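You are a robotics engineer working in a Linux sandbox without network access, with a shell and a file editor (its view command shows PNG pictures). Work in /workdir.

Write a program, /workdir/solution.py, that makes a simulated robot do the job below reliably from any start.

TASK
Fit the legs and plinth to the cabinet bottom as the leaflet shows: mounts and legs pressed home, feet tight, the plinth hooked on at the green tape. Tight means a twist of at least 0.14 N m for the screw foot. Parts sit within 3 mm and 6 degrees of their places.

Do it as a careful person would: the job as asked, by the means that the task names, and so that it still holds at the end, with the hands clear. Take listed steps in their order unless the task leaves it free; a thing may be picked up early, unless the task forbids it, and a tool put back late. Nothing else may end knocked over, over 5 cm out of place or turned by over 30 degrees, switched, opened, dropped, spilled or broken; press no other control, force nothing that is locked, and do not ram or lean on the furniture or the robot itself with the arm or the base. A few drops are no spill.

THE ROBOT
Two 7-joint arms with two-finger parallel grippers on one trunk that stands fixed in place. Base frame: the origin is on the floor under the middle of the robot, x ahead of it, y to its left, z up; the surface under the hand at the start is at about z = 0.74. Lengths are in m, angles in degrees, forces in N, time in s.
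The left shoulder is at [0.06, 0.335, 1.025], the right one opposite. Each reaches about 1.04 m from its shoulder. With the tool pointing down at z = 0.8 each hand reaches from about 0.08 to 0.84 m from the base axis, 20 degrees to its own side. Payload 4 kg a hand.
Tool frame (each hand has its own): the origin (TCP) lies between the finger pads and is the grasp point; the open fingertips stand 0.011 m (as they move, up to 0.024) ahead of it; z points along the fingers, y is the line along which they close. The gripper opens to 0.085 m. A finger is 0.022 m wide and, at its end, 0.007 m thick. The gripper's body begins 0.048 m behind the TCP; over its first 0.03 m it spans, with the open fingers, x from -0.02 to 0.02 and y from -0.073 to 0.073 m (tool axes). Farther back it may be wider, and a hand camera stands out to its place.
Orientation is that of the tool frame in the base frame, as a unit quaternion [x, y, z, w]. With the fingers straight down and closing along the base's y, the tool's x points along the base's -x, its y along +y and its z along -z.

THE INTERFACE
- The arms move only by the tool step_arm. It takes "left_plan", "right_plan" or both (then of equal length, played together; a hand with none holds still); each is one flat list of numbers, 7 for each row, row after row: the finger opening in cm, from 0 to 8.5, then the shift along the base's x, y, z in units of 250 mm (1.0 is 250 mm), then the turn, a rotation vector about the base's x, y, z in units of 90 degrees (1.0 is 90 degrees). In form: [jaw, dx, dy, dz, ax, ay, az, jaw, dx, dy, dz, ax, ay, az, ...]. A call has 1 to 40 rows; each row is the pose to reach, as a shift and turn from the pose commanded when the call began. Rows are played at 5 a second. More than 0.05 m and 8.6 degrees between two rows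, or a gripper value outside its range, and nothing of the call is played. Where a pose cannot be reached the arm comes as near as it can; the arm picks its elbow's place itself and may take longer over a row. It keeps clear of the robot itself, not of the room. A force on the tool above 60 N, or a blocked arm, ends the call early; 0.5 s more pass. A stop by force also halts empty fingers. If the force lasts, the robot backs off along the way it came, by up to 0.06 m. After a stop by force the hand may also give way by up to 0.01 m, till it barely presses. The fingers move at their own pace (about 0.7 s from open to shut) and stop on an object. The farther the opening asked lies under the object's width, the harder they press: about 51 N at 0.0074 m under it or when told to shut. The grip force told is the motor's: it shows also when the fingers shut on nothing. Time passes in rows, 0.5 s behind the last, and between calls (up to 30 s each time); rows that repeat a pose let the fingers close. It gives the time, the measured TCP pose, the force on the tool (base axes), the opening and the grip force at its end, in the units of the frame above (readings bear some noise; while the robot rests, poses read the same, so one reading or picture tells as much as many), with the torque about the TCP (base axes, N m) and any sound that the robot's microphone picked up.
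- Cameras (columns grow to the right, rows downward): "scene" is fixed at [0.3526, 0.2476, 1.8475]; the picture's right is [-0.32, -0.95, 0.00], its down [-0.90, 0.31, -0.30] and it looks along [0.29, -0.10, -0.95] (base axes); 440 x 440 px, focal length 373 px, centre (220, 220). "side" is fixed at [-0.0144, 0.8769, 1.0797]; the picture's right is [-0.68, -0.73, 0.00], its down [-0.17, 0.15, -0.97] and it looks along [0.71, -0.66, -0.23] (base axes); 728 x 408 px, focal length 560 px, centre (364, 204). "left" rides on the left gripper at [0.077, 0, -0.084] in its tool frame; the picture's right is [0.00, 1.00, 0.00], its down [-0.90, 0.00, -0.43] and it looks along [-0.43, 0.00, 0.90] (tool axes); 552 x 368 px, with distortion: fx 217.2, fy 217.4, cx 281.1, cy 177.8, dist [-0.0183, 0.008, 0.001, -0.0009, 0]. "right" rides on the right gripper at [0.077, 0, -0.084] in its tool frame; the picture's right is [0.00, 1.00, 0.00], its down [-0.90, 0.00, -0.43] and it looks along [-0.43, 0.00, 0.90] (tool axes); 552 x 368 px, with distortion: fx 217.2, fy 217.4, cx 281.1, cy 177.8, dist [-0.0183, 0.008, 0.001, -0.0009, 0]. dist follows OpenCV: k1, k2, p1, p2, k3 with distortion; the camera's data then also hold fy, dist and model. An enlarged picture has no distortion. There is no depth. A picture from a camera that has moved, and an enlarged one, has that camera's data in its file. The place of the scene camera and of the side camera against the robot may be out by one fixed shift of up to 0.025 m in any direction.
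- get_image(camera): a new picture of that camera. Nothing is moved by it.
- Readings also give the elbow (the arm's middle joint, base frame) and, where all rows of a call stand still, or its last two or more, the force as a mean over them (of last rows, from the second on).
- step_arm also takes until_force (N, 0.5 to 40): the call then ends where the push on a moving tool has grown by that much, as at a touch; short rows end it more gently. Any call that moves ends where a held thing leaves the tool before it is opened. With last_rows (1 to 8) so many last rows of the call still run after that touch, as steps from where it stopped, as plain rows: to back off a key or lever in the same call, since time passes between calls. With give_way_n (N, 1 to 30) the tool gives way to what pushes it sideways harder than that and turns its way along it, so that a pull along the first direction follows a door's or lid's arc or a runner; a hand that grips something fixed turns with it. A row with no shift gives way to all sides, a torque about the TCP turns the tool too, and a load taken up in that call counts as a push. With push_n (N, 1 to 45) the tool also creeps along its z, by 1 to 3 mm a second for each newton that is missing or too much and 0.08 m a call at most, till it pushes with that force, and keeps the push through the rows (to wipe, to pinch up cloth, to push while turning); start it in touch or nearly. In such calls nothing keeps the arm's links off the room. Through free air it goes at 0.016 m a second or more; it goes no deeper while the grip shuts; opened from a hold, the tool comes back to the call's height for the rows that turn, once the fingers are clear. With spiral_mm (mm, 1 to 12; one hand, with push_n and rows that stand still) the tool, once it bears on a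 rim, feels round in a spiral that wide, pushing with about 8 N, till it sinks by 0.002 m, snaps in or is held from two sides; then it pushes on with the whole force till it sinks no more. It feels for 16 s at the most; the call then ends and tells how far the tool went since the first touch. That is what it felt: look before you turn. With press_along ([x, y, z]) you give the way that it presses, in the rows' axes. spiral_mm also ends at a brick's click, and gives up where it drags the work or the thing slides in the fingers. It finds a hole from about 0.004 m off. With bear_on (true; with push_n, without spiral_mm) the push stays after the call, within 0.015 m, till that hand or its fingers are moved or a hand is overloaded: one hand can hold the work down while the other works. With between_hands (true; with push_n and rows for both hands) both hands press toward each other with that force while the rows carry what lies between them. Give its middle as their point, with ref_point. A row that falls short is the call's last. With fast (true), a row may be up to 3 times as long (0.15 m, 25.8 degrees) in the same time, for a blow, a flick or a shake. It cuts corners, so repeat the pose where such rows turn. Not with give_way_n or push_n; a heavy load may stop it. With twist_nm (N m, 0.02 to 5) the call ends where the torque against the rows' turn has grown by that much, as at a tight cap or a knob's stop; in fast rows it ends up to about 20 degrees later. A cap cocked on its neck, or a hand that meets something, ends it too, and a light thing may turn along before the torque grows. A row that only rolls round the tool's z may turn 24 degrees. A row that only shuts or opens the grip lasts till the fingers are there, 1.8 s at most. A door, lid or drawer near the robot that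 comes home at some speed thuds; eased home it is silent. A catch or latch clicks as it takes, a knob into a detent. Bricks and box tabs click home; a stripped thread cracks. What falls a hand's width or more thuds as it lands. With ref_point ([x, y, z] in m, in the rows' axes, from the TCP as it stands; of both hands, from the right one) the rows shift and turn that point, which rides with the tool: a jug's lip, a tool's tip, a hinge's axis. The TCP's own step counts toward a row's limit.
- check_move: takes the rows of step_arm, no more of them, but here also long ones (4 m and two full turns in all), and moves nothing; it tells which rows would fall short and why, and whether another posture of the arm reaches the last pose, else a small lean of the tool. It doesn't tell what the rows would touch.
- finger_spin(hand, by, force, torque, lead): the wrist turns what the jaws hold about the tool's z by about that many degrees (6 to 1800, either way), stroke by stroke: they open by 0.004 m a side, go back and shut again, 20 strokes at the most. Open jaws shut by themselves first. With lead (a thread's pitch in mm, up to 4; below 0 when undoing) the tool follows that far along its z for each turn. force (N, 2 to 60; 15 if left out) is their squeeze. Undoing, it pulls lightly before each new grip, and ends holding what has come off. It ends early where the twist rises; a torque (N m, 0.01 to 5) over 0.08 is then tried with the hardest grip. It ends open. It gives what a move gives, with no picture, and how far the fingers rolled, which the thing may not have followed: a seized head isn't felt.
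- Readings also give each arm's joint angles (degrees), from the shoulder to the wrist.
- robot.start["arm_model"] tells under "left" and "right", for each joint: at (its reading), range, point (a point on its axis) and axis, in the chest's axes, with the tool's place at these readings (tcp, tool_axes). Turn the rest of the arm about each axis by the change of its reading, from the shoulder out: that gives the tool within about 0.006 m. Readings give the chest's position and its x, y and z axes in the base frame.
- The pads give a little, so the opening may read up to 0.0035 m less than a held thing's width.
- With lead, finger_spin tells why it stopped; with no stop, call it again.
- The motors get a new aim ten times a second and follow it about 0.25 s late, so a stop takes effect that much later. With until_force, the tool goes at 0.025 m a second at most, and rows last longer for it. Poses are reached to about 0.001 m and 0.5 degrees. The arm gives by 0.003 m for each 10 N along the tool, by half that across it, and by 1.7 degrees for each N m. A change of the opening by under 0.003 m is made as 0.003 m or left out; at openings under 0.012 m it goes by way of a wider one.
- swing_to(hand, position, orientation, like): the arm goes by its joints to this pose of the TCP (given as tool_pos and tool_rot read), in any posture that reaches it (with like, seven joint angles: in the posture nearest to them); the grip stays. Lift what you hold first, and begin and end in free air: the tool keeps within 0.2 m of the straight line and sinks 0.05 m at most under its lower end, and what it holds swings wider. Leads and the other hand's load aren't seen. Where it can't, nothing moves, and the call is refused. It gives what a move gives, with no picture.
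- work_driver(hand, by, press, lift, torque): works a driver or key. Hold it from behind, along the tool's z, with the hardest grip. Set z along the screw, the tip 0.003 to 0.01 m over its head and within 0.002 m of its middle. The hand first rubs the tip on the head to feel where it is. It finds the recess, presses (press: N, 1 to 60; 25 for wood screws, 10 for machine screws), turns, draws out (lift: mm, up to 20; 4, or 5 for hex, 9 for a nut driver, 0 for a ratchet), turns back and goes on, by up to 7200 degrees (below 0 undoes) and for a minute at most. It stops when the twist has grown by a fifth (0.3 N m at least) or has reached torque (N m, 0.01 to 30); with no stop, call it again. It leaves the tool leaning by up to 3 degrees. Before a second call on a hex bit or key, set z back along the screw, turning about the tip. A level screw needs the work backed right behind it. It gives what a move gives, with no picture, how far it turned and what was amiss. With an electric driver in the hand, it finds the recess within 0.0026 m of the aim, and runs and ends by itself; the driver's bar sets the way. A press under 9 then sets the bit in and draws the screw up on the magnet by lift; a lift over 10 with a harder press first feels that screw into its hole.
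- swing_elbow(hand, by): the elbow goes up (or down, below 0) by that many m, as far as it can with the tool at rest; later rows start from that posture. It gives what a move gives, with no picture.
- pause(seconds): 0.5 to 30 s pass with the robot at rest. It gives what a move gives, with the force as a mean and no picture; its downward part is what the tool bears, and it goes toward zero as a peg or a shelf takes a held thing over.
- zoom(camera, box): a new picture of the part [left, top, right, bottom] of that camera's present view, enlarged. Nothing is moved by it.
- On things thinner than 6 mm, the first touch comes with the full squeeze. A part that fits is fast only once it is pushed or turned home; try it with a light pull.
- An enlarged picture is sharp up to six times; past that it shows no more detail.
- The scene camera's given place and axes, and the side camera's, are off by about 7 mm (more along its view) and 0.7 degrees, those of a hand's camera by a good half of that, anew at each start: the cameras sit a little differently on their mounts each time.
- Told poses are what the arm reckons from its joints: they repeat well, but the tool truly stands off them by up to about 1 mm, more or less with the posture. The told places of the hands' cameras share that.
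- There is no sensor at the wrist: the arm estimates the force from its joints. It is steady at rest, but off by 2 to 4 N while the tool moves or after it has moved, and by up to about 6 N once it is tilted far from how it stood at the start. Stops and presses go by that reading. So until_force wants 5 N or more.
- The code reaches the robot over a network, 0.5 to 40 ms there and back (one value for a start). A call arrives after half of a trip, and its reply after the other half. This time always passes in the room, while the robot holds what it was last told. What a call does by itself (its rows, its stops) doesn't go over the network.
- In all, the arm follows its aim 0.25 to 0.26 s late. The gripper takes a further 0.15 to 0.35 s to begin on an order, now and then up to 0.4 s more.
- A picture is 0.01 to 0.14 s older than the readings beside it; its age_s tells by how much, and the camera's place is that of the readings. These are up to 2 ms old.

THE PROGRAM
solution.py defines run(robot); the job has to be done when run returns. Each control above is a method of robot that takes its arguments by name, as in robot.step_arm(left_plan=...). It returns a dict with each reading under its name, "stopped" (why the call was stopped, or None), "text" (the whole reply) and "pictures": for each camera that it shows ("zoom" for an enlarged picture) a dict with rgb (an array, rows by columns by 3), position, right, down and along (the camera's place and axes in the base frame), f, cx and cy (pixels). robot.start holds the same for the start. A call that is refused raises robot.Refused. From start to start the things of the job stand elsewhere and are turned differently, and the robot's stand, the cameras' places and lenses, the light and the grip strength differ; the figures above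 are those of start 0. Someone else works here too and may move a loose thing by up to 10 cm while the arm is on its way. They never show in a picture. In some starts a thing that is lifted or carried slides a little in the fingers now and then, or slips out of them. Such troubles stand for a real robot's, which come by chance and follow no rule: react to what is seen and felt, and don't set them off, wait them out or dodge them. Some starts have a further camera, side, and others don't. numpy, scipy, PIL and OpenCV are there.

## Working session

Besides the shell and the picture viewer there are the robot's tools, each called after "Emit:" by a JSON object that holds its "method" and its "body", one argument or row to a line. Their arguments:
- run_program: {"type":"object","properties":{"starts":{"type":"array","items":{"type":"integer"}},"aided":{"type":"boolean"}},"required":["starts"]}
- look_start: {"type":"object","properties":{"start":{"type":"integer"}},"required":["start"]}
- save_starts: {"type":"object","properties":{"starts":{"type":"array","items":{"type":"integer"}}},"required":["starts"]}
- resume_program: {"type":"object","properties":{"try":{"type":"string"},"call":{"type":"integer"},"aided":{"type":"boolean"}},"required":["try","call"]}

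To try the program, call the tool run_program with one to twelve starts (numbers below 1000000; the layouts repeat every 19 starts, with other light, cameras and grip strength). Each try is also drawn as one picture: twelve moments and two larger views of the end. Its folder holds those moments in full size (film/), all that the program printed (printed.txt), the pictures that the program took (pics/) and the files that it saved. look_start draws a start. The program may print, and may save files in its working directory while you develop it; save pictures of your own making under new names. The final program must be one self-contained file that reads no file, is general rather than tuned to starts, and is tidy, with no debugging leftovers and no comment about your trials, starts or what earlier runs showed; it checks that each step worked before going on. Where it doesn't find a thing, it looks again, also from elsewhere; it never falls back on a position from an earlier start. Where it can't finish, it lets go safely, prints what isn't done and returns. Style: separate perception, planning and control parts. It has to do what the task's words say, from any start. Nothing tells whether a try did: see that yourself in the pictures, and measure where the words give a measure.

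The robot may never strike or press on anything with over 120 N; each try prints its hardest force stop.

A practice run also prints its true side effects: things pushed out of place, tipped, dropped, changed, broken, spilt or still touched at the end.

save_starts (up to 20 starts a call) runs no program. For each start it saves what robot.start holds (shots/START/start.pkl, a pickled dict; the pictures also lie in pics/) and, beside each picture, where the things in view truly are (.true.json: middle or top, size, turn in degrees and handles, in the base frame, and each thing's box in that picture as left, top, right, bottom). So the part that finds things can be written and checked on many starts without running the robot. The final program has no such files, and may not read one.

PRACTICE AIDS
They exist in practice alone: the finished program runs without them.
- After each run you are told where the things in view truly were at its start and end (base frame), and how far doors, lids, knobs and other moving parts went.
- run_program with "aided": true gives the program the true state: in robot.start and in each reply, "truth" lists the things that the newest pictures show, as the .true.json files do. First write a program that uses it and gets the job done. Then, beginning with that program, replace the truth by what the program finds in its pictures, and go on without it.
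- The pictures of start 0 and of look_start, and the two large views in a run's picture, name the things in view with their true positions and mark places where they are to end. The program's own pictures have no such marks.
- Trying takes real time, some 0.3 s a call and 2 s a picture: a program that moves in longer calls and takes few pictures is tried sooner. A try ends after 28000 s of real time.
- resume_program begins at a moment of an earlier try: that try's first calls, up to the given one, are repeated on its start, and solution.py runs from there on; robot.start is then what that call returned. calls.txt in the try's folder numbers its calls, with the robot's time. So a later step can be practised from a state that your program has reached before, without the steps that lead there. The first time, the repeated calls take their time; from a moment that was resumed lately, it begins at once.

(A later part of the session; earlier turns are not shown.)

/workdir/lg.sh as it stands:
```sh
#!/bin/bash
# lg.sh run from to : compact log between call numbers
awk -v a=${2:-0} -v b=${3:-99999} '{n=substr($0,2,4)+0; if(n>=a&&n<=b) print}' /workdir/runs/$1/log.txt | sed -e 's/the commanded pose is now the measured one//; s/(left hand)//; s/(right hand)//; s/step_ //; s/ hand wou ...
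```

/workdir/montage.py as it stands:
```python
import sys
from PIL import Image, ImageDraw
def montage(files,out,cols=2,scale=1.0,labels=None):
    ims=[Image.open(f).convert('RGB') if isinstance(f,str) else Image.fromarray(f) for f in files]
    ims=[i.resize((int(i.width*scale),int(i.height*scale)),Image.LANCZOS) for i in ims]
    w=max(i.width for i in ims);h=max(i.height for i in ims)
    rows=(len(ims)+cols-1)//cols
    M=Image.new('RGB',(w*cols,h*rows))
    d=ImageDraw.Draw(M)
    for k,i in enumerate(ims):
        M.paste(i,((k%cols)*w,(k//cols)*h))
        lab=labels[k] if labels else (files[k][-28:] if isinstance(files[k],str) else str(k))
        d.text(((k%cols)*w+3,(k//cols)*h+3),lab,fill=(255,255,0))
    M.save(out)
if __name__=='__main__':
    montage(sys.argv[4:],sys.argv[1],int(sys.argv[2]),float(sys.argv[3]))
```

```bash
cd /workdir && cat src/30_finding.py
```

```text
COLOUR = {MOUNT: greyness, LEG: greyness, FOOT: greyness, CLIP: blueness}
EDGE = {MOUNT: grey_edge, LEG: grey_edge, FOOT: grey_edge, CLIP: blue_edge, PLINTH: bright_edge}


def stitch(pictures, scale):
    """One large picture from a whole view (the first) and enlarged parts of it, with their exposure evened out."""
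    whole = pictures[0]
    height, width = np.shape(whole["rgb"])[:2]
    large = dict(whole, f=whole["f"] * scale, cx=whole["cx"] * scale, cy=whole["cy"] * scale)
    canvas = None
    for picture in pictures:
        ratio = large["f"] / picture["f"]
        shift = [large[key] - 0.5 - ratio * (picture[key] - 0.5) for key in ("cx", "cy")]
        source = np.dstack([picture["rgb"], np.ones(np.shape(picture["rgb"])[:2])]).astype(np.float32)
        layer = cv2.warpAffine(source, np.column_stack([ratio * np.eye(2), shift]), (width * scale, height * scale))
        inside = layer[..., 3] > 0.3
        colours = layer[inside][:, :3] / layer[inside][:, 3:]
        if canvas is None:
            canvas = layer[..., :3].copy()
        canvas[inside] = colours * canvas[inside].mean(axis=0, dtype=float) / colours.mean(axis=0, dtype=float)
    return dict(large, rgb=canvas)


def hide_parts(view, parts, border=0.002):
    for part in parts:
        view.hide([solid.vertices for solid in part.kind.solids], part.pose, border)


def screens(part, view, target):
    """Whether a part stands between the camera and a target part."""
    rays = view.eye + np.linspace(0, 1, 60)[:, None, None] * (apply(target.pose, target.kind.skin) - view.eye)
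    rays = rays[:, target.kind.distance(apply(inverse(target.pose), rays)).min(axis=0) > -0.004]
    return part.kind.distance(apply(inverse(part.pose), rays)).min() < 0.004


def hide_others(view, parts, target, border):
    """Rule out the parts that screen a target or could be mistaken for it."""
    hide_parts(view, [part for part in parts if EDGE[part.kind] is EDGE[target.kind] or screens(part, view, target)], border)


def disc(radius):
    return cv2.getStructuringElement(cv2.MORPH_ELLIPSE, (2 * int(radius) + 1,) * 2)


def patches(mask, opening, least_area):
    """Outlines of the patches of a mask that are wider than twice the opening and large enough (pixels)."""
    mask = cv2.morphologyEx(mask.astype(np.uint8), cv2.MORPH_OPEN, disc(opening))
    contours = cv2.findContours(mask, cv2.RETR_EXTERNAL, cv2.CHAIN_APPROX_SIMPLE)[0]
    return [contour[:, 0] for contour in contours if cv2.contourArea(contour) > least_area]


def rectangle(view, patch, z):
    """(pose with x along its longer side, length, width) of the least rectangle round a patch at height z."""
    corners = cv2.boxPoints(cv2.minAreaRect(view.on_level(patch, z)[:, :2].astype(np.float32)))
    across, along = sorted([corners[1] - corners[0], corners[2] - corners[1]], key=np.linalg.norm)
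    return frame([*corners.mean(axis=0), z], turn(UP, heading(along))), np.linalg.norm(along), np.linalg.norm(across)


def is_green(colour):
    return (colour[..., 1] > 1.25 * colour[..., 0]) & (colour[..., 1] > 1.1 * colour[..., 2])


def tape_share(view, panel):
    """How much of the strip between the two front holes of a panel at this pose is green."""
    strip = [[x, HOLES[0][1] + y, 0] for x in np.linspace(-0.045, 0.045, 19) for y in np.linspace(-0.02, 0.02, 9)]
    return np.mean(is_green(view.sample(view.colours, view.project(apply(panel, strip)))))


def find_panel(view, z, known=()):
    """Pose of the panel's top at height z, with the green tape on its -y side. Known poses are tried as well."""
    whiteness, scale = cv2.blur(view.colours.min(axis=2), (3, 3)), view.scale_on(z)
    white, starts = np.percentile(whiteness, 98.5), list(known)
    tape = cv2.dilate((is_green(view.colours) & (view.colours[..., 1] > 0.55 * white)).astype(np.uint8), disc(0.006 * scale))
    for share in (0.6, 0.7, 0.8, 0.88, 0.95):
        for patch in patches((whiteness > share * white) | tape, 0.008 * scale, 0.04 * scale ** 2):
            pose, length, width = rectangle(view, patch, z)
            if np.allclose([width, length], 2 * PANEL.high[:2], rtol=0.1):
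                starts += [pose @ frame(rotation=turn(UP, angle)) for angle in (90, -90)]
    fits = [fit_outline([view], [PANEL_TOP], bright_edge, pose, [0.01, 0.01, 0.01, 0, 0, 3], 0.012)
            for pose in starts if tape_share(view, pose) > 0.05]
    best = max(fits, key=lambda fit: fit.support, default=None)
    if best is None or best.support < 0.5:
        raise Trouble("the panel is not seen")
    return frame(view.on_level(view.project(best.pose[:3, 3]), z), best.pose[:3, :3])


def panel_white(view, panel):
    return np.median(view.sample(view.colours, view.project(apply(panel, circle(0.1, 0)))))


def find_table(view, panel):
    """The table top that the panel lies on, as far as the arms can reach: it ends where a line shows hardly any of it."""
    top, ticks, limits = panel[2, 3] + PANEL.low[2], [np.arange(*span, 0.004) for span in WORK_AREA.span], []
    pixels = view.project(np.stack(np.meshgrid(*ticks, top, indexing="ij"), axis=-1)[:, :, 0])
    colours, shown = view.sample(view.colours, pixels), view.contains(pixels)
    wood = shown & (warmth(colours) > 0.3) & (colours[..., 0] > 1.08 * colours[..., 1])
    red = colours[..., 0] / np.median(colours[wood][:, 0])
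    covered = wood & (red > 0.72) | shown & (red > 0.95)
    for axis, places in enumerate(ticks):
        beyond = places[covered.sum(axis=1 - axis) < 0.07 * shown.sum(axis=1 - axis)]
        limits.append((max([places[0], *beyond[beyond < panel[axis, 3]]]), min([places[-1], *beyond[beyond > panel[axis, 3]]])))
    return Level(limits, top)


def ground_under(point, panel):
    """Height of the panel or the table under a point."""
    on_panel = np.all(abs(apply(inverse(panel), point)[:2]) < PANEL.high[:2])
    return panel[2, 3] + (0 if on_panel else PANEL.low[2])


def headings(kind, rest):
    """The turns about the upright in which a part lying in this way looks different."""
    if kind.round and abs(rest[2, 2]) > 0.99:
        return [0]
    return {LEG: range(0, 180, 12), CLIP: range(0, 360, 15)}.get(kind, range(0, 360, 30))


def match(view, kind, pose, offsets=np.zeros(2)):
    """How well the picture suits a part at a pose, shifted by pixels: (its colour within, its edge round it)."""
    points, normals = outline(view, kind.pieces, pose, 60)
    pixels, gap = view.project(apply(pose, points)) + offsets, 0.0025 * view.pixels_per_metre(pose[:3, 3]) * normals
    inside, outside, shown = view.sample(view.colours, pixels - gap), view.sample(view.colours, pixels + gap), view.shows(pixels)
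    colour = COLOUR[kind](inside)
    edge = np.maximum(colour * (1 - 0.7 * COLOUR[kind](outside)), EDGE[kind](inside, outside))
    return np.where(shown, colour, 1).mean(axis=-1), np.where(shown, edge, 0.4).mean(axis=-1)


def guesses(view, seed, kind, rest, panel):
    """(score, pose) of the part lying in one way over the seed pixel, for each heading, best first."""
    spot = view.on_level(seed, panel[2, 3])
    spot[2] = ground_under(spot, panel)
    steps = np.linspace(-1, 1, 25) * view.pixels_per_metre(spot) * (0.048 if kind is LEG else 0.03)
    grid, found = np.stack(np.meshgrid(steps, steps), axis=-1).reshape(-1, 1, 2), []
    for yaw in headings(kind, rest):
        pose = kind.resting(turn(UP, yaw) @ rest, spot)
        centre = apply(pose, np.vstack(kind.pieces).mean(axis=0))
        pose = shifted(pose, view.on_level(seed, centre[2]) - centre)
        points, normals = outline(view, kind.pieces, pose, 60)
        offsets = grid[np.mean(np.sum((view.project(apply(pose, points)) + grid - seed) * normals, axis=2) > 0, axis=1) > 0.75]
        if len(offsets):
            scores = match(view, kind, pose, offsets)[1]
            moved = view.on_level(seed + offsets[scores.argmax(), 0], centre[2]) - view.on_level(seed, centre[2])
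            found.append((scores.max(), shifted(pose, moved)))
    return sorted(found, key=lambda guess: -guess[0])


def fit_resting(views, kind, pose, reach):
    """Fit a part that lies on a level surface: it may be shifted and turned about the upright."""
    return fit_outline(views, kind.pieces, EDGE[kind], pose, [0.01, 0.01, 0.002 if kind is MOUNT else 0.0005, 0, 0, 10], reach)


def looks_plain(view, centre):
    """Whether the brightness is even round a point, as on a foot's disc and not on a mount's rim and hollow."""
    pixels = view.project(centre + np.vstack([circle(radius, 0) for radius in np.linspace(0.004, 0.018, 6)]))
    shown = view.shows(pixels)
    if shown.sum() < 30:
        return True
    values, basis = view.sample(view.colours, pixels).mean(axis=1)[shown], np.column_stack([pixels, shown])[shown]
    rest = values - basis @ np.linalg.lstsq(basis, values, rcond=None)[0]
    return np.mean(abs(rest)) < 0.032 * np.median(values)


def identify(view, seed, choices, panel):
    """The part that best explains the picture at the seed pixel, or None. choices: (kind, rest) pairs."""
    tries = [(score, kind, pose) for kind, rest in choices
             for score, pose in guesses(view, seed, kind, rest, panel)[:2]]
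    top = max((score for score, _, _ in tries), default=0)
    best, best_score = None, 0.6
    for score, kind, pose in tries:
        if score < max(0.4, 0.75 * top):
            continue
        fit = fit_resting([view], kind, pose, 0.006)
        score = fit.support * min(1, fit.seen / (0.75 if kind is LEG else 0.45)) * (1.05 if fit.pose[2, 2] > 0.99 else 1)
        if kind in (MOUNT, FOOT) and fit.pose[2, 2] > 0.8:
            score *= 1 if looks_plain(view, apply(fit.pose, kind.middle + 0.008 * UP)) == (kind is FOOT) else 0.65
        if score > best_score:
            best, best_score = Part(kind, fit.pose, score + 0.2 * fit.seen), score
    return best


def find_parts(view, area, choices, panel):
    """All parts of one colour in an area of the picture; each is then hidden in the view."""
    likeness, scale = COLOUR[choices[0][0]](view.colours), view.scale_on(panel[2, 3])
    mask = cv2.morphologyEx((likeness > 0.5).astype(np.uint8), cv2.MORPH_CLOSE, disc(0.002 * scale)) & area
    if choices[0][0] is CLIP:
        mask = cv2.morphologyEx(mask, cv2.MORPH_CLOSE, disc(0.018 * scale))
    depth = cv2.distanceTransform(mask & (view.hidden == 0), cv2.DIST_L2, 3) / scale
    depth[depth > 0.045] = 0
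    found = []
    for _ in range(40):
        row, column = np.unravel_index(depth.argmax(), depth.shape)
        if depth[row, column] < (0.009 if choices[0][0].round else 0.005):
            break
        part = identify(view, np.array([column, row], float), choices, panel)
        cv2.circle(depth, (int(column), int(row)), int(max(0.025, 1.5 * depth[row, column]) * scale), 0, -1)
        if part:
            found.append(part)
            hide_parts(view, [part], 0)
            depth[view.hidden > 0] = 0
    return found


def find_rack(view, mounts):
    """Pose of the top of the rack, from its row of mounts and empty holes; None if there is none."""
    places = np.array([mount.pose[:3, 3] for mount in mounts]).reshape(-1, 3)
    yaws, best, best_score = np.arange(0, 360, 1.0), None, 0.5
    for place, first in itertools.product(places, (0, 1)):
        holes = place + (np.arange(4) - first)[:, None] * RACK_PITCH * turn(UP, yaws)[:, None, :, 0]
        hole, wood = (view.sample(view.colours, view.project(holes[:, :, None] + circle(radius, 0, 12)))[..., 0]
                      for radius in (0.003, 0.015))
        nearest = np.linalg.norm((holes[:, :, None] - places)[..., :2], axis=-1).min(axis=-1)
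        scores = np.minimum(hole.mean(axis=-1) / (np.percentile(wood, 25, axis=-1) + 1), nearest / 0.015)
        scores = np.where(scores.max(axis=1) < 0.75, scores.mean(axis=1), 1)
        if scores.min() < best_score:
            best_score = scores.min()
            best = frame(holes[scores.argmin()].mean(axis=0), turn(UP, yaws[scores.argmin()]))
    return best


def find_plinth(view, area, panel):
    """The plinth in its stand, from its bright top edge; its hooks face the panel. None if not seen."""
    scale, white = view.scale_on(panel[2, 3]), panel_white(view, panel)
    bottom = panel[2, 3] + PANEL.low[2] - PLINTH_STAND.low[2]
    bright = (view.colours[..., 0] > 0.85 * white) & (view.colours[..., 2] > 0.68 * white) & (view.hidden == 0)
    best = None
    for patch in patches(bright & (cv2.dilate(area, disc(0.08 * scale)) > 0), 0.003 * scale, 0.002 * scale ** 2):
        top, length, _ = rectangle(view, patch, bottom + BOARD.high[2])
        if 0.2 < length < 0.33:
            fit = fit_resting([view], PLINTH, shifted(top, -BOARD.high[2] * UP), 0.02)
            if fit.support > (best.support if best else 0.6):
                facing = (panel[:3, 3] - fit.pose[:3, 3]) @ fit.pose[:3, 1] > 0
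                best = Part(PLINTH, fit.pose @ frame(rotation=turn(UP, 0 if facing else 180)), fit.support)
    return best


def find_leaflet(view, panel):
    """Pose of the leaflet, which leans back on its stand, from the lower edge of its pale face; None if not seen."""
    scale, table = view.scale_on(panel[2, 3]), panel[2, 3] + PANEL.low[2]
    pale = (abs(warmth(view.colours)) < 0.33) & (view.colours.mean(axis=2) > 0.45 * panel_white(view, panel))
    pale = cv2.morphologyEx(pale.astype(np.uint8), cv2.MORPH_CLOSE, disc(0.003 * scale))
    pale &= view.over(WORK_AREA) & (1 - cv2.dilate(view.cover([PANEL.vertices], panel), disc(0.006 * scale)))
    fits = []
    for patch in patches(pale, 0.003 * scale, 0.03 * scale ** 2):
        points = view.on_level(patch, table)[:, :2].astype(np.float32)
        corners = cv2.approxPolyDP(points[hull_of(points)], 0.01, True)[:, 0]
        left, right = max(zip(corners, np.roll(corners, -1, axis=0)), key=lambda edge: edge[0][1] - edge[1][1])
        across = unit(left - right) * LEAFLET.high[1]
        for middle in (left - across, right + across):
            pose = frame([*middle, table], turn(UP, heading(across) - 90) @ turn(Y, LEAFLET_LEAN))
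            fits.append(fit_outline([view], [LEAFLET_FACE], bright_edge, pose, [0.01, 0.01, 0.01, 0, 0, 3], 0.02))
    best = max(fits, key=lambda fit: fit.support, default=None)
    return best.pose if best and best.support > 0.3 else None


def seam_clarity(view, pose):
    """How far a dark ring stands out of the noise where the thread of a leg at this pose would end."""
    radius, length = LEG.solids[0].radius, LEG.solids[0].top
    depths = np.arange(0.005, 0.034, 0.0001)
    rim = turn(UP, heading(apply(inverse(pose), view.eye)) + np.linspace(-65, 65, 60)) @ (radius * X)
    pixels = view.project(apply(pose, rim[:, None] + (length - depths)[:, None] * UP))
    usable = view.shows(pixels).all(axis=1)
    if usable.sum() < 20:
        return 0.0
    values = np.log(view.sample(view.colours, pixels[usable]).mean(axis=2) + 5).mean(axis=0)
    dips = gaussian_filter1d(values, 10) - gaussian_filter1d(values, 1.5)
    near = abs(depths - THREAD_LENGTH) < 0.002
    return dips[near].max() / (dips[~near][10:-10].std() + 3e-4)


def reversed_leg(pose):
    return pose @ turned(np.eye(4), turn(X, 180), LEG.middle)


def refind(view, part, panel):
    """The part as it lies at or close by its known place, turned as little as may be; None if it is not there."""
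    kind = part.kind
    fit = fit_resting([view], kind, part.pose, 0.008)
    if kind is PLINTH:
        return Part(kind, fit.pose, fit.support) if fit.support > 0.6 and fit.seen > 0.15 else None
    rests = [rest for rest in kind.rests if abs(angle_between(rest[:, 2], UP) - angle_between(part.pose[:3, 2], UP)) < 35]
    found = identify(view, view.project(part.middle), [(kind, rest) for rest in rests or kind.rests], panel)
    unmoved = Part(kind, fit.pose, fit.support + 0.2 * fit.seen)
    if fit.support > 0.4 and fit.seen > 0.3 and match(view, kind, fit.pose)[0] > 0.7:
        found = found if found and found.support > unmoved.support + 0.05 else unmoved
    if found and kind.round:
        axis = found.pose[:3, 2] * (np.sign(found.pose[:3, 2] @ part.pose[:3, 2]) if kind is LEG else 1)
        rotation = alignment(part.pose[:3, 2], axis) @ part.pose[:3, :3]
        found.pose = frame(found.middle - rotation @ kind.middle, rotation)
    return found


def find_tumbled(views, part, panel):
    """The part as it lies near its known place in any attitude, from views of several sides; None if none suits them."""
    kind, table = part.kind, panel[2, 3] + PANEL.low[2]
    attitudes = tilts(*range(0, 181, 20)) if kind.round else [tilt @ turn(X, roll) for tilt in tilts(-30, 0, 30)
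                                                              for roll in (0, 45, 90, 135)]
    starts = [shifted(pose, lift * unit(view.eye - part.middle)) for view in views[:2] for attitude in attitudes
              for _, pose in guesses(view, view.project(part.middle), kind, attitude, panel)[:3] for lift in (-0.012, 0, 0.012)]
    starts.sort(key=lambda pose: -sum(match(view, kind, pose)[1] for view in views))
    fits = [fit_outline(views, kind.pieces, EDGE[kind], pose, [0.01] * 3 + [15] * 3, 0.01) for pose in starts[:16]]
    fits = [fit for fit in fits if fit.support > 0.6 and fit.seen > 0.4 and apply(fit.pose, kind.vertices)[:, 2].min() > table - 0.005]
    return max((Part(kind, fit.pose, fit.support + 0.2 * fit.seen) for fit in fits), key=lambda found: found.support, default=None)


def find_seated(view, kind, seat):
    """The pose of a part on its seat or a little above it, a clip's in any turn; None if it is not seen there."""
    if kind is PLINTH:
        starts, spread = [np.eye(4)], [0.005, 0.003, 0.003, 0, 0, 2]
    elif kind is CLIP:
        starts, spread = frame(rotation=turn(UP, np.arange(0, 360, 20))), [0.001, 0.001, 0.001, 0, 0, 10]
    else:
        starts, spread = frame([0 * UP, 0.009 * UP]), [0.001, 0.001, 0.004, 0, 0, 0]
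    best = max((fit_outline([view], kind.pieces, EDGE[kind], seat @ start, spread, 0.008) for start in starts),
               key=lambda fit: fit.support)
    if best.support < 0.55 or best.seen < 0.25 or kind is CLIP and not view.shows(view.project(apply(best.pose, [SLOT]))).all():
        return None
    return frame([*(best.pose if kind is PLINTH else seat)[:2, 3], max(best.pose[2, 3], seat[2, 3])], best.pose[:3, :3])


def find_held(view, kind, grasp):
    """A held part's pose in the tool frame, starting from where it is believed to be; None if it is not seen."""
    tool, best, needed = view.told @ inverse(CAMERA_IN_TOOL), None, 0.55
    for pitch, play, reach in ((0, 0.05, 0.003), (0, 6, 0.015), (-15, 6, 0.015), (15, 6, 0.015), (-35, 6, 0.015), (35, 6, 0.015)):
        start = tool @ turned(grasp, turn(Y, pitch), 0.01 * UP)
        spread = [0.004, 0.0005, 0.004, 0.2, play, 3 if kind is CLIP else 0.2]
        fit = fit_outline([view], kind.pieces, EDGE[kind], start, spread, reach, tool[:3, :3])
        if fit.seen > 0.1 and fit.support > needed:
            best = fit
        needed = max(needed, fit.support + 0.1, 0.68)
        if best and best.support > 0.85:
            break
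    return inverse(tool) @ best.pose if best else None
```

```bash
cd /workdir && python3 montage.py view/a.jpg 3 1 runs/026_start69/v0885_seated.jpg runs/026_start69/v0890_seated.jpg runs/026_start69/v0895_seated.jpg runs/026_start69/v0901_seated.jpg runs/026_start69/v0923_seated.jpg runs/026_start69/v0934_seated.jpg; W=200 ./lg.sh 026_start69 440 545 | grep -v "twisted\|check:" | cut -c1-190
```

```text
[ 445 667.3] survey panel err [0.3 0.6 0.1] yaw -0.84/-1.0 loose p f f f f missing [0, 0, 0, 0, 0] leaflet True rack True
[ 445 667.3] plan foot [ 730.5 -133.3 756.4] L cost 0.4 lean 30 w 0.0564 final True cpu 0.4
[ 451 679.9] refind foot sup 1.20 moved [-0.5 -0.9 1.8] err [ 1. -0.2 2.2] tilt 0.0/0 yaw 163.4/-87.0
[ 458 690.4] held foot shift [-1. -0.5 0.9] turn [-0. 0. -0.] err [0.3 0.7 0. ] tilt 0.3/0 yaw 130.8/-118.0 | before err [-0. 0.1 1.3] tilt 0.3/0 yaw 131.2/-118.0
[ 459 690.4] sight 1 True [ 0.3 0.3 -0. ] panel err [0.5 0.9 0.1] yaw -0.84/-1.0
[ 471 712.8] sight 1 True [-0.9 -1.1 -0. ] panel err [-0.4 -0.2 0.1] yaw -0.84/-1.0
[ 479 733.5] r {'twist_nm': 0.27} [736.2 -4.8 903.7] F [0.8, -1.4, -0.7] M [0.43, 0.03, 0.17] w 0.0552 | in row 10 : the torque grew by the amount asked; | 
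[ 487 752.0] r {'twist_nm': 0.27} [738.1 -7.9 903.3] F [0.4, -4.9, 2.4] M [0.4, -0.08, 0.31] w 0.0552 | in row 4 : the torque grew by the amount asked; | 
[ 491 758.2] r {'twist_nm': 0.27} [736.6 -6.4 902.5] F [-0.9, -1.1, 1.2] M [-0.03, 0.15, 0.07] w 0.0548 | in row 7 : the torque grew by the amount asked; | 
[ 515 821.2] r {'twist_nm': 0.27} [738.5 -8.2 898.6] F [1.0, -0.6, 3.3] M [-0.17, 0.13, 0.06] w 0.0556 | in row 8 : the torque grew by the amount asked; | 
[ 519 828.4] r {'twist_nm': 0.27} [738.6 -7.7 897.2] F [0.1, -2.3, 0.9] M [0.33, -0.23, 0.13] w 0.0556 | in row 10 : the torque grew by the amount asked; | 
[ 523 839.4] r {'twist_nm': 0.27} [736.3 -5.4 897.1] F [1.1, 0.3, 0.1] M [0.14, 0.04, -0.03] w 0.0556 | in row 25 : the torque grew by the amount asked; | 
[ 527 846.5] r {'twist_nm': 0.27} [739.7 -7.9 897.2] F [-0.5, -1.2, 2.4] M [0.14, -0.05, 0.0] w 0.0548 | in row 3 : the torque grew by the amount asked; | 
[ 531 852.1] r {'twist_nm': 0.27} [740.1 -9.2 896.9] F [-2.7, -2.7, 2.6] M [-0.05, -0.39, -0.35] w 0.0556 | in row 2 : the torque grew by the amount asked; | 
[ 535 857.7] r {'twist_nm': 0.27} [739.3 -8.1 896.9] F [1.9, -2.5, 4.1] M [-0.21, 0.13, 0.14] w 0.0556 | in row 3 : the torque grew by the amount asked; | 
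[ 539 862.5] r {'twist_nm': 0.27} [739.4 -8.1 897. ] F [0.2, -1.1, 3.6] M [-0.28, 0.23, 0.26] w 0.0556 | in row 3 : the torque grew by the amount asked; | 
[ 543 867.3] r {'twist_nm': 0.27} [738.8 -8.4 897.5] F [-1.2, -1.3, 3.5] M [-0.03, -0.08, 0.01] w 0.0556 | in row 2 : the torque grew by the amount asked; | 
```

View /workdir/view/a.jpg

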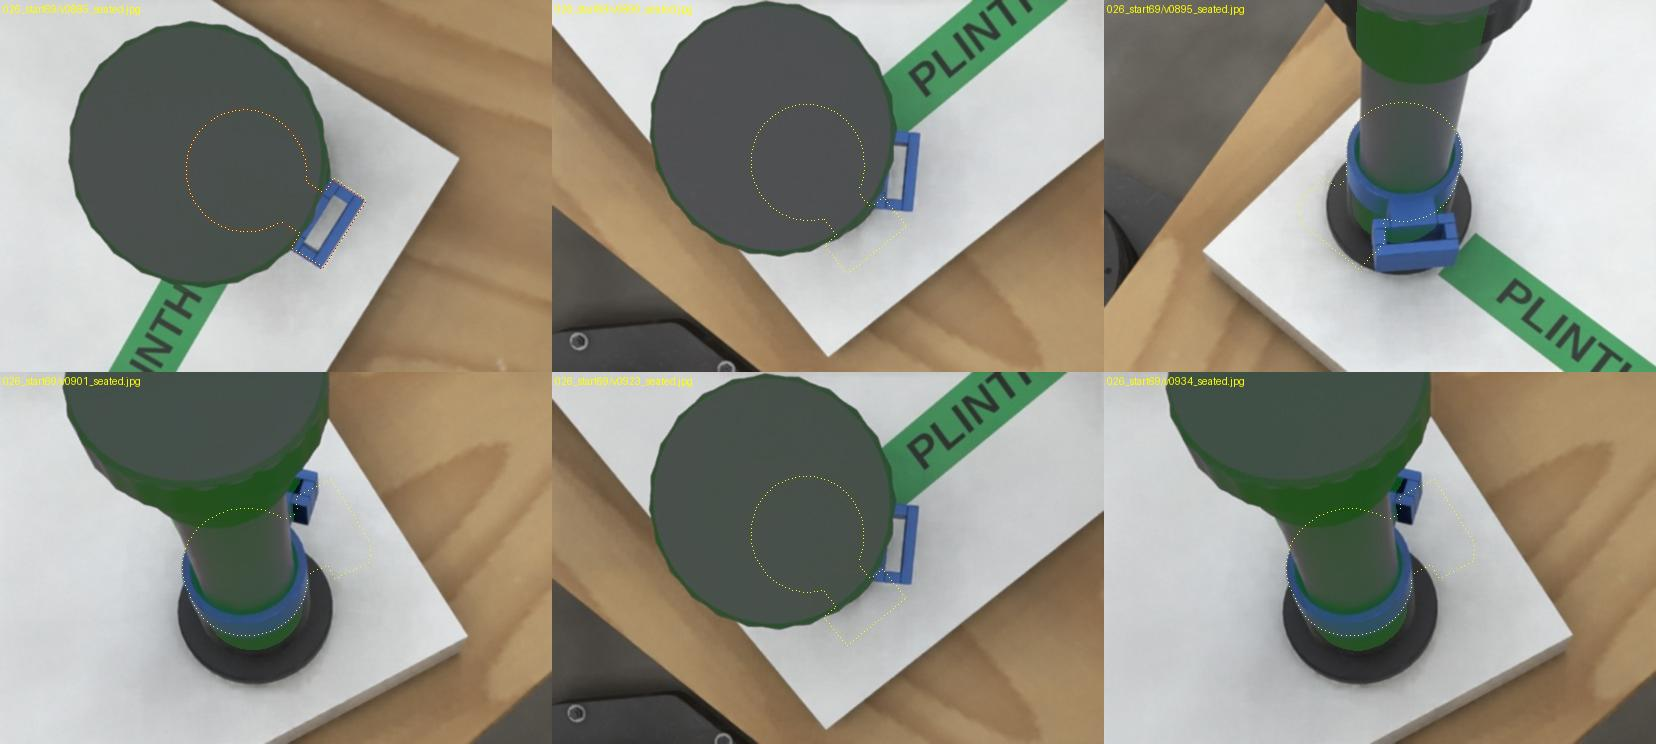

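```bash
cd /workdir && cat t_common.py && cat src/25_outline.py && cat src/15_parts.py
```

```text
from lib import *
from dev import *
from montage import montage
import time,sys,os
np.set_printoptions(precision=2,suppress=True,linewidth=200)
K={k.name:k for k in KINDS}
def draw(v,pieces,pose,im=None,col=(255,0,0),count=200):
    if im is None: im=np.clip(v.colours,0,255).astype(np.uint8).copy(); im[v.hidden>0,1]=np.maximum(im[v.hidden>0,1],70)
    for p in np.clip(v.project(apply(pose,outline(v,pieces,pose,count)[0])),-9,9999): cv2.circle(im,(int(round(p[0])),int(round(p[1]))),0,col,-1)
    return im
def kview(f):
    d=pickle.load(open(f,'rb')); v=View.__new__(View)
    v.colours=d['rgb'].astype(np.float32); v.height,v.width=v.colours.shape[:2]
    v.hidden=np.unpackbits(d['hidden'])[:v.height*v.width].reshape(v.height,v.width).copy()
    v.pose,v.told,v.focal,v.centre=d['pose'],d['told'],d['focal'],d['centre']
    return v,d
def bench_of(s):
    b=Bench(s['panel']); b.fitted={(K[k],h):v for (k,h),v in s['fitted'].items()}; b.loose=[Part(K[k],p) for k,p in s['loose']]
    b.rack,b.stand,b.leaflet=s['rack'],s['stand'],s.get('leaflet')
    return b
def ramp(value, low, high):
    return np.clip((value - low) / (high - low), 0, 1)


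def warmth(colour):
    return np.log((colour[..., 0] + 6) / (colour[..., 2] + 6))


def greyness(colour):
    """How much a colour is that of the dark grey parts, from 0 to 1."""
    green = np.log((colour[..., 1] + 6) / (colour[..., ::2].mean(axis=-1) + 6))
    return (ramp(warmth(colour), 0.42, 0.2) * ramp(warmth(colour), -0.55, -0.38)
            * ramp(colour.mean(axis=-1), 175, 145) * ramp(green, 0.22, 0.12))


def blueness(colour):
    return ramp(warmth(colour), -0.25, -0.5)


def grey_edge(inside, outside):
    """How much two colours are those of a grey part and of the warmer wood or the whiter panel behind it."""
    warmer, light = warmth(outside) - warmth(inside), outside.mean(axis=-1)
    whiter = ramp(light + 250 * warmer, 90, 125) * ramp(light / (inside.mean(axis=-1) + 6) + 2 * warmer, 1.3, 1.7)
    return greyness(inside) * np.maximum(ramp(warmer, 0.12, 0.35), whiter)


def blue_edge(inside, outside):
    return ramp(warmth(inside), -0.1, -0.35) * ramp(warmth(outside) - warmth(inside), 0.15, 0.45) * (1 - blueness(outside))


def bright_edge(inside, outside):
    return ramp(inside[..., 2], 100, 150) * ramp(inside[..., 2] / (outside[..., 2] + 6), 1.1, 1.35)


def outline(view, pieces, pose, count=140):
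    """Points on the silhouette of convex pieces (own frame), with outward normals in the picture."""
    hulls = []
    for vertices in pieces:
        pixels = view.project(apply(pose, vertices))
        order = hull_of(pixels)
        step = np.roll(pixels[order], -1, axis=0) - pixels[order]
        hulls.append((vertices[order], pixels[order], step, unit(step[:, ::-1] * [1, -1])))
    spacing = sum(np.linalg.norm(hull[2], axis=1).sum() for hull in hulls) / count
    points, normals = [], []
    for index, (corners, _, step, normal) in enumerate(hulls):
        lengths = np.concatenate([[0], np.cumsum(np.linalg.norm(step, axis=1))])
        stations = np.interp(np.arange(spacing / 2, lengths[-1], spacing), lengths, np.arange(len(lengths)))
        side = np.minimum(stations.astype(int), len(step) - 1)
        own = corners[side] + (stations - side)[:, None] * (np.roll(corners, -1, axis=0) - corners)[side]
        pixels, free = view.project(apply(pose, own)), np.ones(len(own), bool)
        for other, (_, starts, _, outward) in enumerate(hulls):
            if other != index:
                free &= (pixels @ outward.T - np.sum(starts * outward, axis=1)).max(axis=1) > 1.0
        points.append(own[free])
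        normals.append(normal[side][free])
    return np.vstack(points), np.vstack(normals)


def find_edges(view, pixels, normals, reach, edge_test):
    """For each pixel, how far along its normal the best edge lies, and how clear that edge is."""
    offsets = np.arange(-reach - 5, reach + 6)
    profile = view.sample(view.colours, pixels[:, None] + offsets[:, None] * normals[:, None])
    inside = (profile[:, :-10] + profile[:, 1:-9] + profile[:, 2:-8]) / 3
    outside = (profile[:, 10:] + profile[:, 9:-1] + profile[:, 8:-2]) / 3
    change = np.linalg.norm(profile[:, 7:-3] - profile[:, 3:-7], axis=2)
    clarity = edge_test(inside, outside) * ramp(change, 3, 18)
    best = np.argmax(clarity * np.sqrt(change) * (1 - 0.5 * (offsets[5:-5] / reach) ** 2), axis=1)
    rows = np.arange(len(pixels))
    window = profile[rows[:, None], best[:, None] + np.arange(1, 10)]
    slope = np.einsum("nkc,nc->nk", np.diff(window, axis=1), unit(outside[rows, best] - inside[rows, best]))
    weight = np.maximum(slope - 0.25 * slope.max(axis=1, keepdims=True), 0) + 1e-9
    return offsets[5:-5][best] + weight @ np.arange(-3.5, 4) / weight.sum(axis=1), clarity[rows, best]


@dataclass
class Fit:
    pose: np.ndarray
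    support: float
    seen: float


def fit_outline(views, pieces, edge_test, pose, spread, reach, axes=np.eye(3)):
    """Move a shape until its silhouette lies on the edges in the pictures.

    spread tells how far the pose may be off: three shifts and three turns (degrees) in the
    given axes, about the shape's middle. Edges are first sought within reach (metres).
    support is the share of the unhidden outline that lies on an edge, seen the unhidden share.
    """
    spread = np.concatenate([spread[:3], np.radians(spread[3:])]) + 1e-6
    basis = np.kron(np.eye(2), axes)
    stiffness = basis @ np.diag(1 / spread ** 2) @ basis.T
    middle = np.vstack(pieces).mean(axis=0)
    travelled, support, seen = np.zeros(6), 0.0, 0.0
    for share in (1, 1, 0.6, 0.6, 0.35, 0.35, 0.2, 0.1, 0.05):
        normal_matrix, pull = stiffness.copy(), -stiffness @ travelled
        centre, tally = apply(pose, middle), np.zeros(3)
        for view in views:
            own, normals = outline(view, pieces, pose)
            points, scale = apply(pose, own), view.pixels_per_metre(centre)
            pixels = view.project(points)
            usable = view.shows(pixels)
            tally += [0, usable.sum(), len(usable)]
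            if usable.sum() < 5:
                continue
            points, pixels, normals = points[usable], pixels[usable], normals[usable]
            span = int(np.clip(share * reach * scale, 3, 70))
            offsets, clarity = find_edges(view, pixels, normals, span, edge_test)
            gradient = np.column_stack([np.sum((view.project(points + 1e-5 * axis) - pixels) * normals, axis=1) / 1e-5
                                        for axis in np.eye(3)])
            jacobian = np.hstack([gradient, np.cross(points - centre, gradient)])
            weights = clarity / (1 + (offsets / (0.35 * span)) ** 2) ** (1 if share > 0.5 else 2) / (1 + 0.05 * span) ** 2
            normal_matrix += jacobian.T @ (jacobian * weights[:, None])
            pull += jacobian.T @ (weights * offsets)
            tally[0] += np.sum((clarity > 0.25) & (abs(offsets) < max(1.5, 0.0006 * scale)))
        step = np.linalg.solve(normal_matrix, pull)
        travelled += step
        pose = shifted(turned(pose, nudge(step)[:3, :3], centre), step[:3])
        support, seen = tally[0] / max(tally[1], 1), tally[1] / max(tally[2], 1)
    return Fit(pose, support, seen)


def fingertip_landmarks(view, opening):
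    """The two fingertips as landmarks for calibrate; the picture must show them against the panel."""
    tool = view.told @ inverse(CAMERA_IN_TOOL)
    pose = tool
    for reach, border in ((0.012, 0.0), (0.002, 0.0005)):
        view.hidden[:] = 0
        view.hide(linkage_pieces(opening), pose, border)
        fit = fit_outline([view], pad_pieces(opening), grey_edge, pose, [0.006] * 3 + [0.3] * 3, reach)
        pose = fit.pose
    if fit.support < 0.7:
        return []
    tips = np.array([[0, side * opening / 2, fingertip(opening) - 0.005] for side in (-1, 1)])
    return list(zip(apply(inverse(CAMERA_IN_TOOL), tips), apply(inverse(view.pose) @ pose, tips)))
class Cylinder:
    """An upright cylinder on the z axis, with its rims bevelled."""

    def __init__(self, radius, bottom, top, bevel=0.0):
        self.radius, self.bottom, self.top = radius, bottom, top
        self.vertices = np.vstack([circle(radius - bevel, bottom), circle(radius, bottom + bevel),
                                   circle(radius, top - bevel), circle(radius - bevel, top)])
        levels = np.linspace(bottom, top, int((top - bottom) / 0.015) + 2)
        self.skin = np.vstack([circle(radius, z, 12) for z in levels])

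    def distance(self, points):
        side = np.hypot(points[..., 0], points[..., 1]) - self.radius
        end = np.maximum(self.bottom - points[..., 2], points[..., 2] - self.top)
        return np.hypot(np.maximum(side, 0), np.maximum(end, 0)) + np.minimum(np.maximum(side, end), 0)


class Box:
    """A box along the axes, from one corner to the opposite one."""

    def __init__(self, low, high, spacing=0.02):
        self.low, self.high = np.minimum(low, high), np.maximum(low, high)
        self.vertices = np.array(list(itertools.product(*zip(self.low, self.high))))
        ticks = [np.linspace(a, b, int((b - a) / spacing) + 2) for a, b in zip(self.low, self.high)]
        grid = np.array(list(itertools.product(*ticks)))
        self.skin = grid[self.distance(grid) > -1e-9]

    def distance(self, points):
        beyond = np.maximum(self.low - points, points - self.high)
        return np.linalg.norm(np.maximum(beyond, 0), axis=-1) + np.minimum(beyond.max(axis=-1), 0)


class Level:
    """A level rectangle along the base's axes; span holds its least and greatest x and y."""

    def __init__(self, span, height):
        self.span, self.height = np.array(span), height

    def holds(self, points, border=0):
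        return np.all((points[..., :2] > self.span[:, 0] + border) & (points[..., :2] < self.span[:, 1] - border), axis=-1)


@dataclass(frozen=True)
class Hold:
    """Where a part can be pinched: on a line parallel to its z axis, between two heights."""
    width: float
    heights: tuple
    stations: tuple
    spins: tuple = (0,)
    centre: float = 0.0


class Kind:
    """A kind of part. Its own z axis points up once it is fitted.

    rests are the rotations in which it can lie, those in which it is laid out first;
    symmetries are the rotations about its middle that leave it as it is.
    """

    def __init__(self, name, count, solids, holds, rests, laid_out, symmetries, pieces=None):
        self.name, self.count, self.solids, self.holds = name, count, solids, holds
        self.rests, self.laid_out = rests, rests[:laid_out]
        self.pieces = pieces or [solid.vertices for solid in solids]
        self.vertices = np.vstack([solid.vertices for solid in solids])
        self.skin = np.vstack([solid.skin for solid in solids])
        self.middle = UP * (self.vertices[:, 2].min() + self.vertices[:, 2].max()) / 2
        self.symmetries = turned(np.eye(4), symmetries, self.middle)
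        self.round = len(symmetries) > 2

    def distance(self, points):
        return np.min([solid.distance(points) for solid in self.solids], axis=0)

    def resting(self, rotation, spot):
        """The pose in which it lies so turned with its middle over a spot on a level surface."""
        middle, lowest = rotation @ self.middle, (self.vertices @ rotation[2]).min()
        return frame(spot - [middle[0], middle[1], lowest], rotation)


@dataclass(eq=False)
class Part:
    kind: Kind
    pose: np.ndarray
    support: float = 1.0
    studied: bool = False
    circled: bool = False

    @property
    def middle(self):
        return apply(self.pose, self.kind.middle)

    @property
    def vertices(self):
        return apply(self.pose, self.kind.vertices)

    def is_like(self, other):
        return self.kind is other.kind and np.linalg.norm(self.middle - other.middle) < 0.015


@dataclass
class Load:
    """A part in the fingers: its pose in the tool frame, its width there and where it was taken from."""
    kind: Kind
    grasp: np.ndarray
    width: float
    origin: np.ndarray


def tilts(*degrees):
    return [turn(Y, angle) for angle in degrees]


SPINS = turn(UP, np.arange(0, 360, 15))
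MOUNT = Kind("mount", 4, [Cylinder(0.0075, -0.012, 0.001, 0.0015), Cylinder(0.029, 0, 0.005, 0.001),
                          Cylinder(0.0205, 0.004, 0.0275, 0.0007)],
             [Hold(0.041, (0.005, 0.0275), (0.012, 0.018)), Hold(0.058, (0, 0.005), (0.0025,))], tilts(0, 28, 110, 180), 2, SPINS)
LEG = Kind("leg", 4, [Cylinder(0.016, 0, 0.12, 0.0011)],
           [Hold(0.032, (0, 0.12), (0.06, 0.08, 0.095))], tilts(90, 0), 2, SPINS)
FOOT = Kind("foot", 4, [Cylinder(0.0205, 0, 0.022, 0.0007), Cylinder(0.0282, 0.021, 0.0327, 0.0007)],
            [Hold(0.0564, (0.021, 0.033), (0.027,)), Hold(0.041, (0, 0.021), (0.009,))], tilts(0, 70, 90, 180), 1, SPINS)
CLIP = Kind("clip", 2, [Cylinder(0.0204, 0, 0.0137), Box([0.018, -0.008, 0], [0.028, 0.008, 0.0137]),
                        Box([0.0265, -0.0139, 0], [0.04, 0.0139, 0.0137])],
            [Hold(0.0408, (0, 0.014), (0.009, 0.014), (-30, -15, 0, 15, 30)),
             Hold(0.0604, (0, 0.014), (0.009, 0.014), (90,), 0.0098)],
            [np.eye(3), turn(Y, 9.6) @ turn(X, 90)], 1, turn(X, np.array([0, 180])))
BOARD = Box([-0.13, -0.008, 0], [0.13, 0.008, 0.125])
HOOKS = [Box([x - 0.008, 0.008, 0.025], [x + 0.008, 0.018, 0.058]) for x in (-0.085, 0.085)]
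PLINTH = Kind("plinth", 1, [BOARD, *HOOKS], [Hold(0.016, (0, 0.125), (0.105,), (0, 180))], [np.eye(3)], 1,
              np.eye(3)[None], pieces=[BOARD.vertices[BOARD.vertices[:, 2] > 0]])
KINDS = (MOUNT, LEG, CLIP, FOOT, PLINTH)

TABLE_HEIGHT = 0.74
WORK_AREA = Level([(0.3, 1.15), (-0.62, 0.98)], TABLE_HEIGHT)
PANEL = Box([-0.132, -0.22, -0.018], [0.132, 0.22, 0])
TABLE = Box([-2, -2, -0.1], [2, 2, -0.018], spacing=4)
PANEL_TOP = PANEL.vertices[PANEL.vertices[:, 2] == 0]
HOLES = np.array([[-0.085, -0.155, 0], [0.085, -0.155, 0], [-0.085, 0.155, 0], [0.085, 0.155, 0]])
HOLE_RADIUS = 0.0077
RACK = Box([-0.162, -0.026, -0.016], [0.162, 0.026, 0])
RACK_PITCH = 0.086
PLINTH_STAND = Box([-0.1, -0.032, -0.006], [0.1, 0.032, 0.012])
LEAFLET, LEAFLET_LEAN = Box([0, -0.215, 0], [0.1, 0.215, 0.305]), 31
LEAFLET_FACE = LEAFLET.vertices[LEAFLET.vertices[:, 0] == 0]
SLOT = np.array([0.03325, 0, 0.0137])
TONGUE_OFFSET = 0.0165
THREAD_LENGTH, THREAD_PITCH, THREAD_TURNS = 0.0195, 0.003, 3

# Where each kind sits over its hole, how far above that it first meets what takes it, and at what height it is surely in.
SEATS = {MOUNT: frame(), LEG: frame(0.005 * UP), CLIP: frame(0.028 * UP, turn(UP, -90)), FOOT: frame(0.105 * UP),
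         PLINTH: frame([-HOLES[0][0], -SLOT[0] - TONGUE_OFFSET, 0])}
ENTRY = {MOUNT: 0.012, LEG: 0.023, CLIP: 0.097, FOOT: 0.02, PLINTH: 0.017}
ENTERED = {MOUNT: 0.007, LEG: 0.0125, CLIP: 0.003, FOOT: 0.012, PLINTH: 0.005}


def fingertip(opening):
    """How far the fingertips stand ahead of the TCP at this opening."""
    return np.sqrt(0.0572 ** 2 - (opening / 2 - 0.006) ** 2) - 0.0329


def prism(section, half_width):
    """Corners of a (y, z) section drawn out along x."""
    return np.array([[x, y, z] for x in (-half_width, half_width) for y, z in section])


def pad_pieces(opening):
    """The two finger pads with their rounded tips, in the tool frame."""
    tip, arc = fingertip(opening), np.linspace(0, np.pi / 2, 6)
    edge = [(0.006 + 0.0049 * np.cos(a), tip - 0.0049 * (1 - np.sin(a))) for a in arc] + [(0.0109, tip - 0.0375)]
    pad = np.array([[side * x, opening / 2 + y, z] for x, z in edge for side in (-1, 1) for y in (0.0001, 0.0066)])
    return [pad, pad * [1, -1, 1]]


def linkage_pieces(opening):
    """What carries the pads: their backs, the links and the palm, in the tool frame."""
    y, z = opening / 2, fingertip(opening)
    crank_y, crank_z = 0.062 + 0.11 * opening, -0.058 - 0.3 * opening
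    back = prism([(y + 0.006, z - 0.006), (y + 0.014, z - 0.009), (y + 0.014, z - 0.04), (y + 0.006, z - 0.04)], 0.008)
    knuckle = prism([(y, z - 0.037), (y + 0.014, z - 0.036), (y + 0.032, z - 0.045), (y + 0.032, z - 0.056),
                     (y, z - 0.05)], 0.015)
    links = prism([(y - 0.001, z - 0.048), (y + 0.032, z - 0.054), (crank_y, crank_z), (crank_y, crank_z - 0.014),
                   (0.04, -0.1), (0.006, -0.088)], 0.02)
    palm = prism([(-0.02, -0.048), (0.02, -0.048), (0.04, -0.085), (0.04, -0.1), (-0.04, -0.1), (-0.04, -0.085)], 0.02)
    return [piece * [1, side, 1] for piece in (back, knuckle, links) for side in (-1, 1)] + [palm]


def hand_spheres(opening):
    """Spheres (x, y, z, radius in the tool frame) that fill the gripper, its camera and the wrist."""
    y, z = opening / 2, fingertip(opening)
    half = [[x, y + 0.004, z - back, 0.005] for x in (-0.006, 0.006) for back in (0.005, 0.018, 0.031)]
    half += [[0, y + 0.008, z - back, 0.007] for back in (0.013, 0.03)]
    half += [[x, across, depth, 0.006] for x in (-0.014, 0.014) for across, depth in ((0.012, -0.054), (y + 0.005, z - 0.054))]
    half += [[0, y + 0.017, z - 0.051, 0.016], [0, 0.044 + 0.11 * opening, -0.066 - 0.3 * opening, 0.021],
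             [0, 0.015, -0.07, 0.022], [0.055, 0.025, -0.158, 0.03]]
    middle = [[-0.042, 0, -0.097, 0.021], [0.082, 0, -0.098, 0.023], [0.055, 0, -0.115, 0.018], [0, 0, -0.1, 0.041]]
    middle += [[0, 0, depth, 0.048] for depth in (-0.14, -0.19, -0.25, -0.31)]
    return np.vstack([half, np.array(half) * [1, -1, 1, 1], middle])
```

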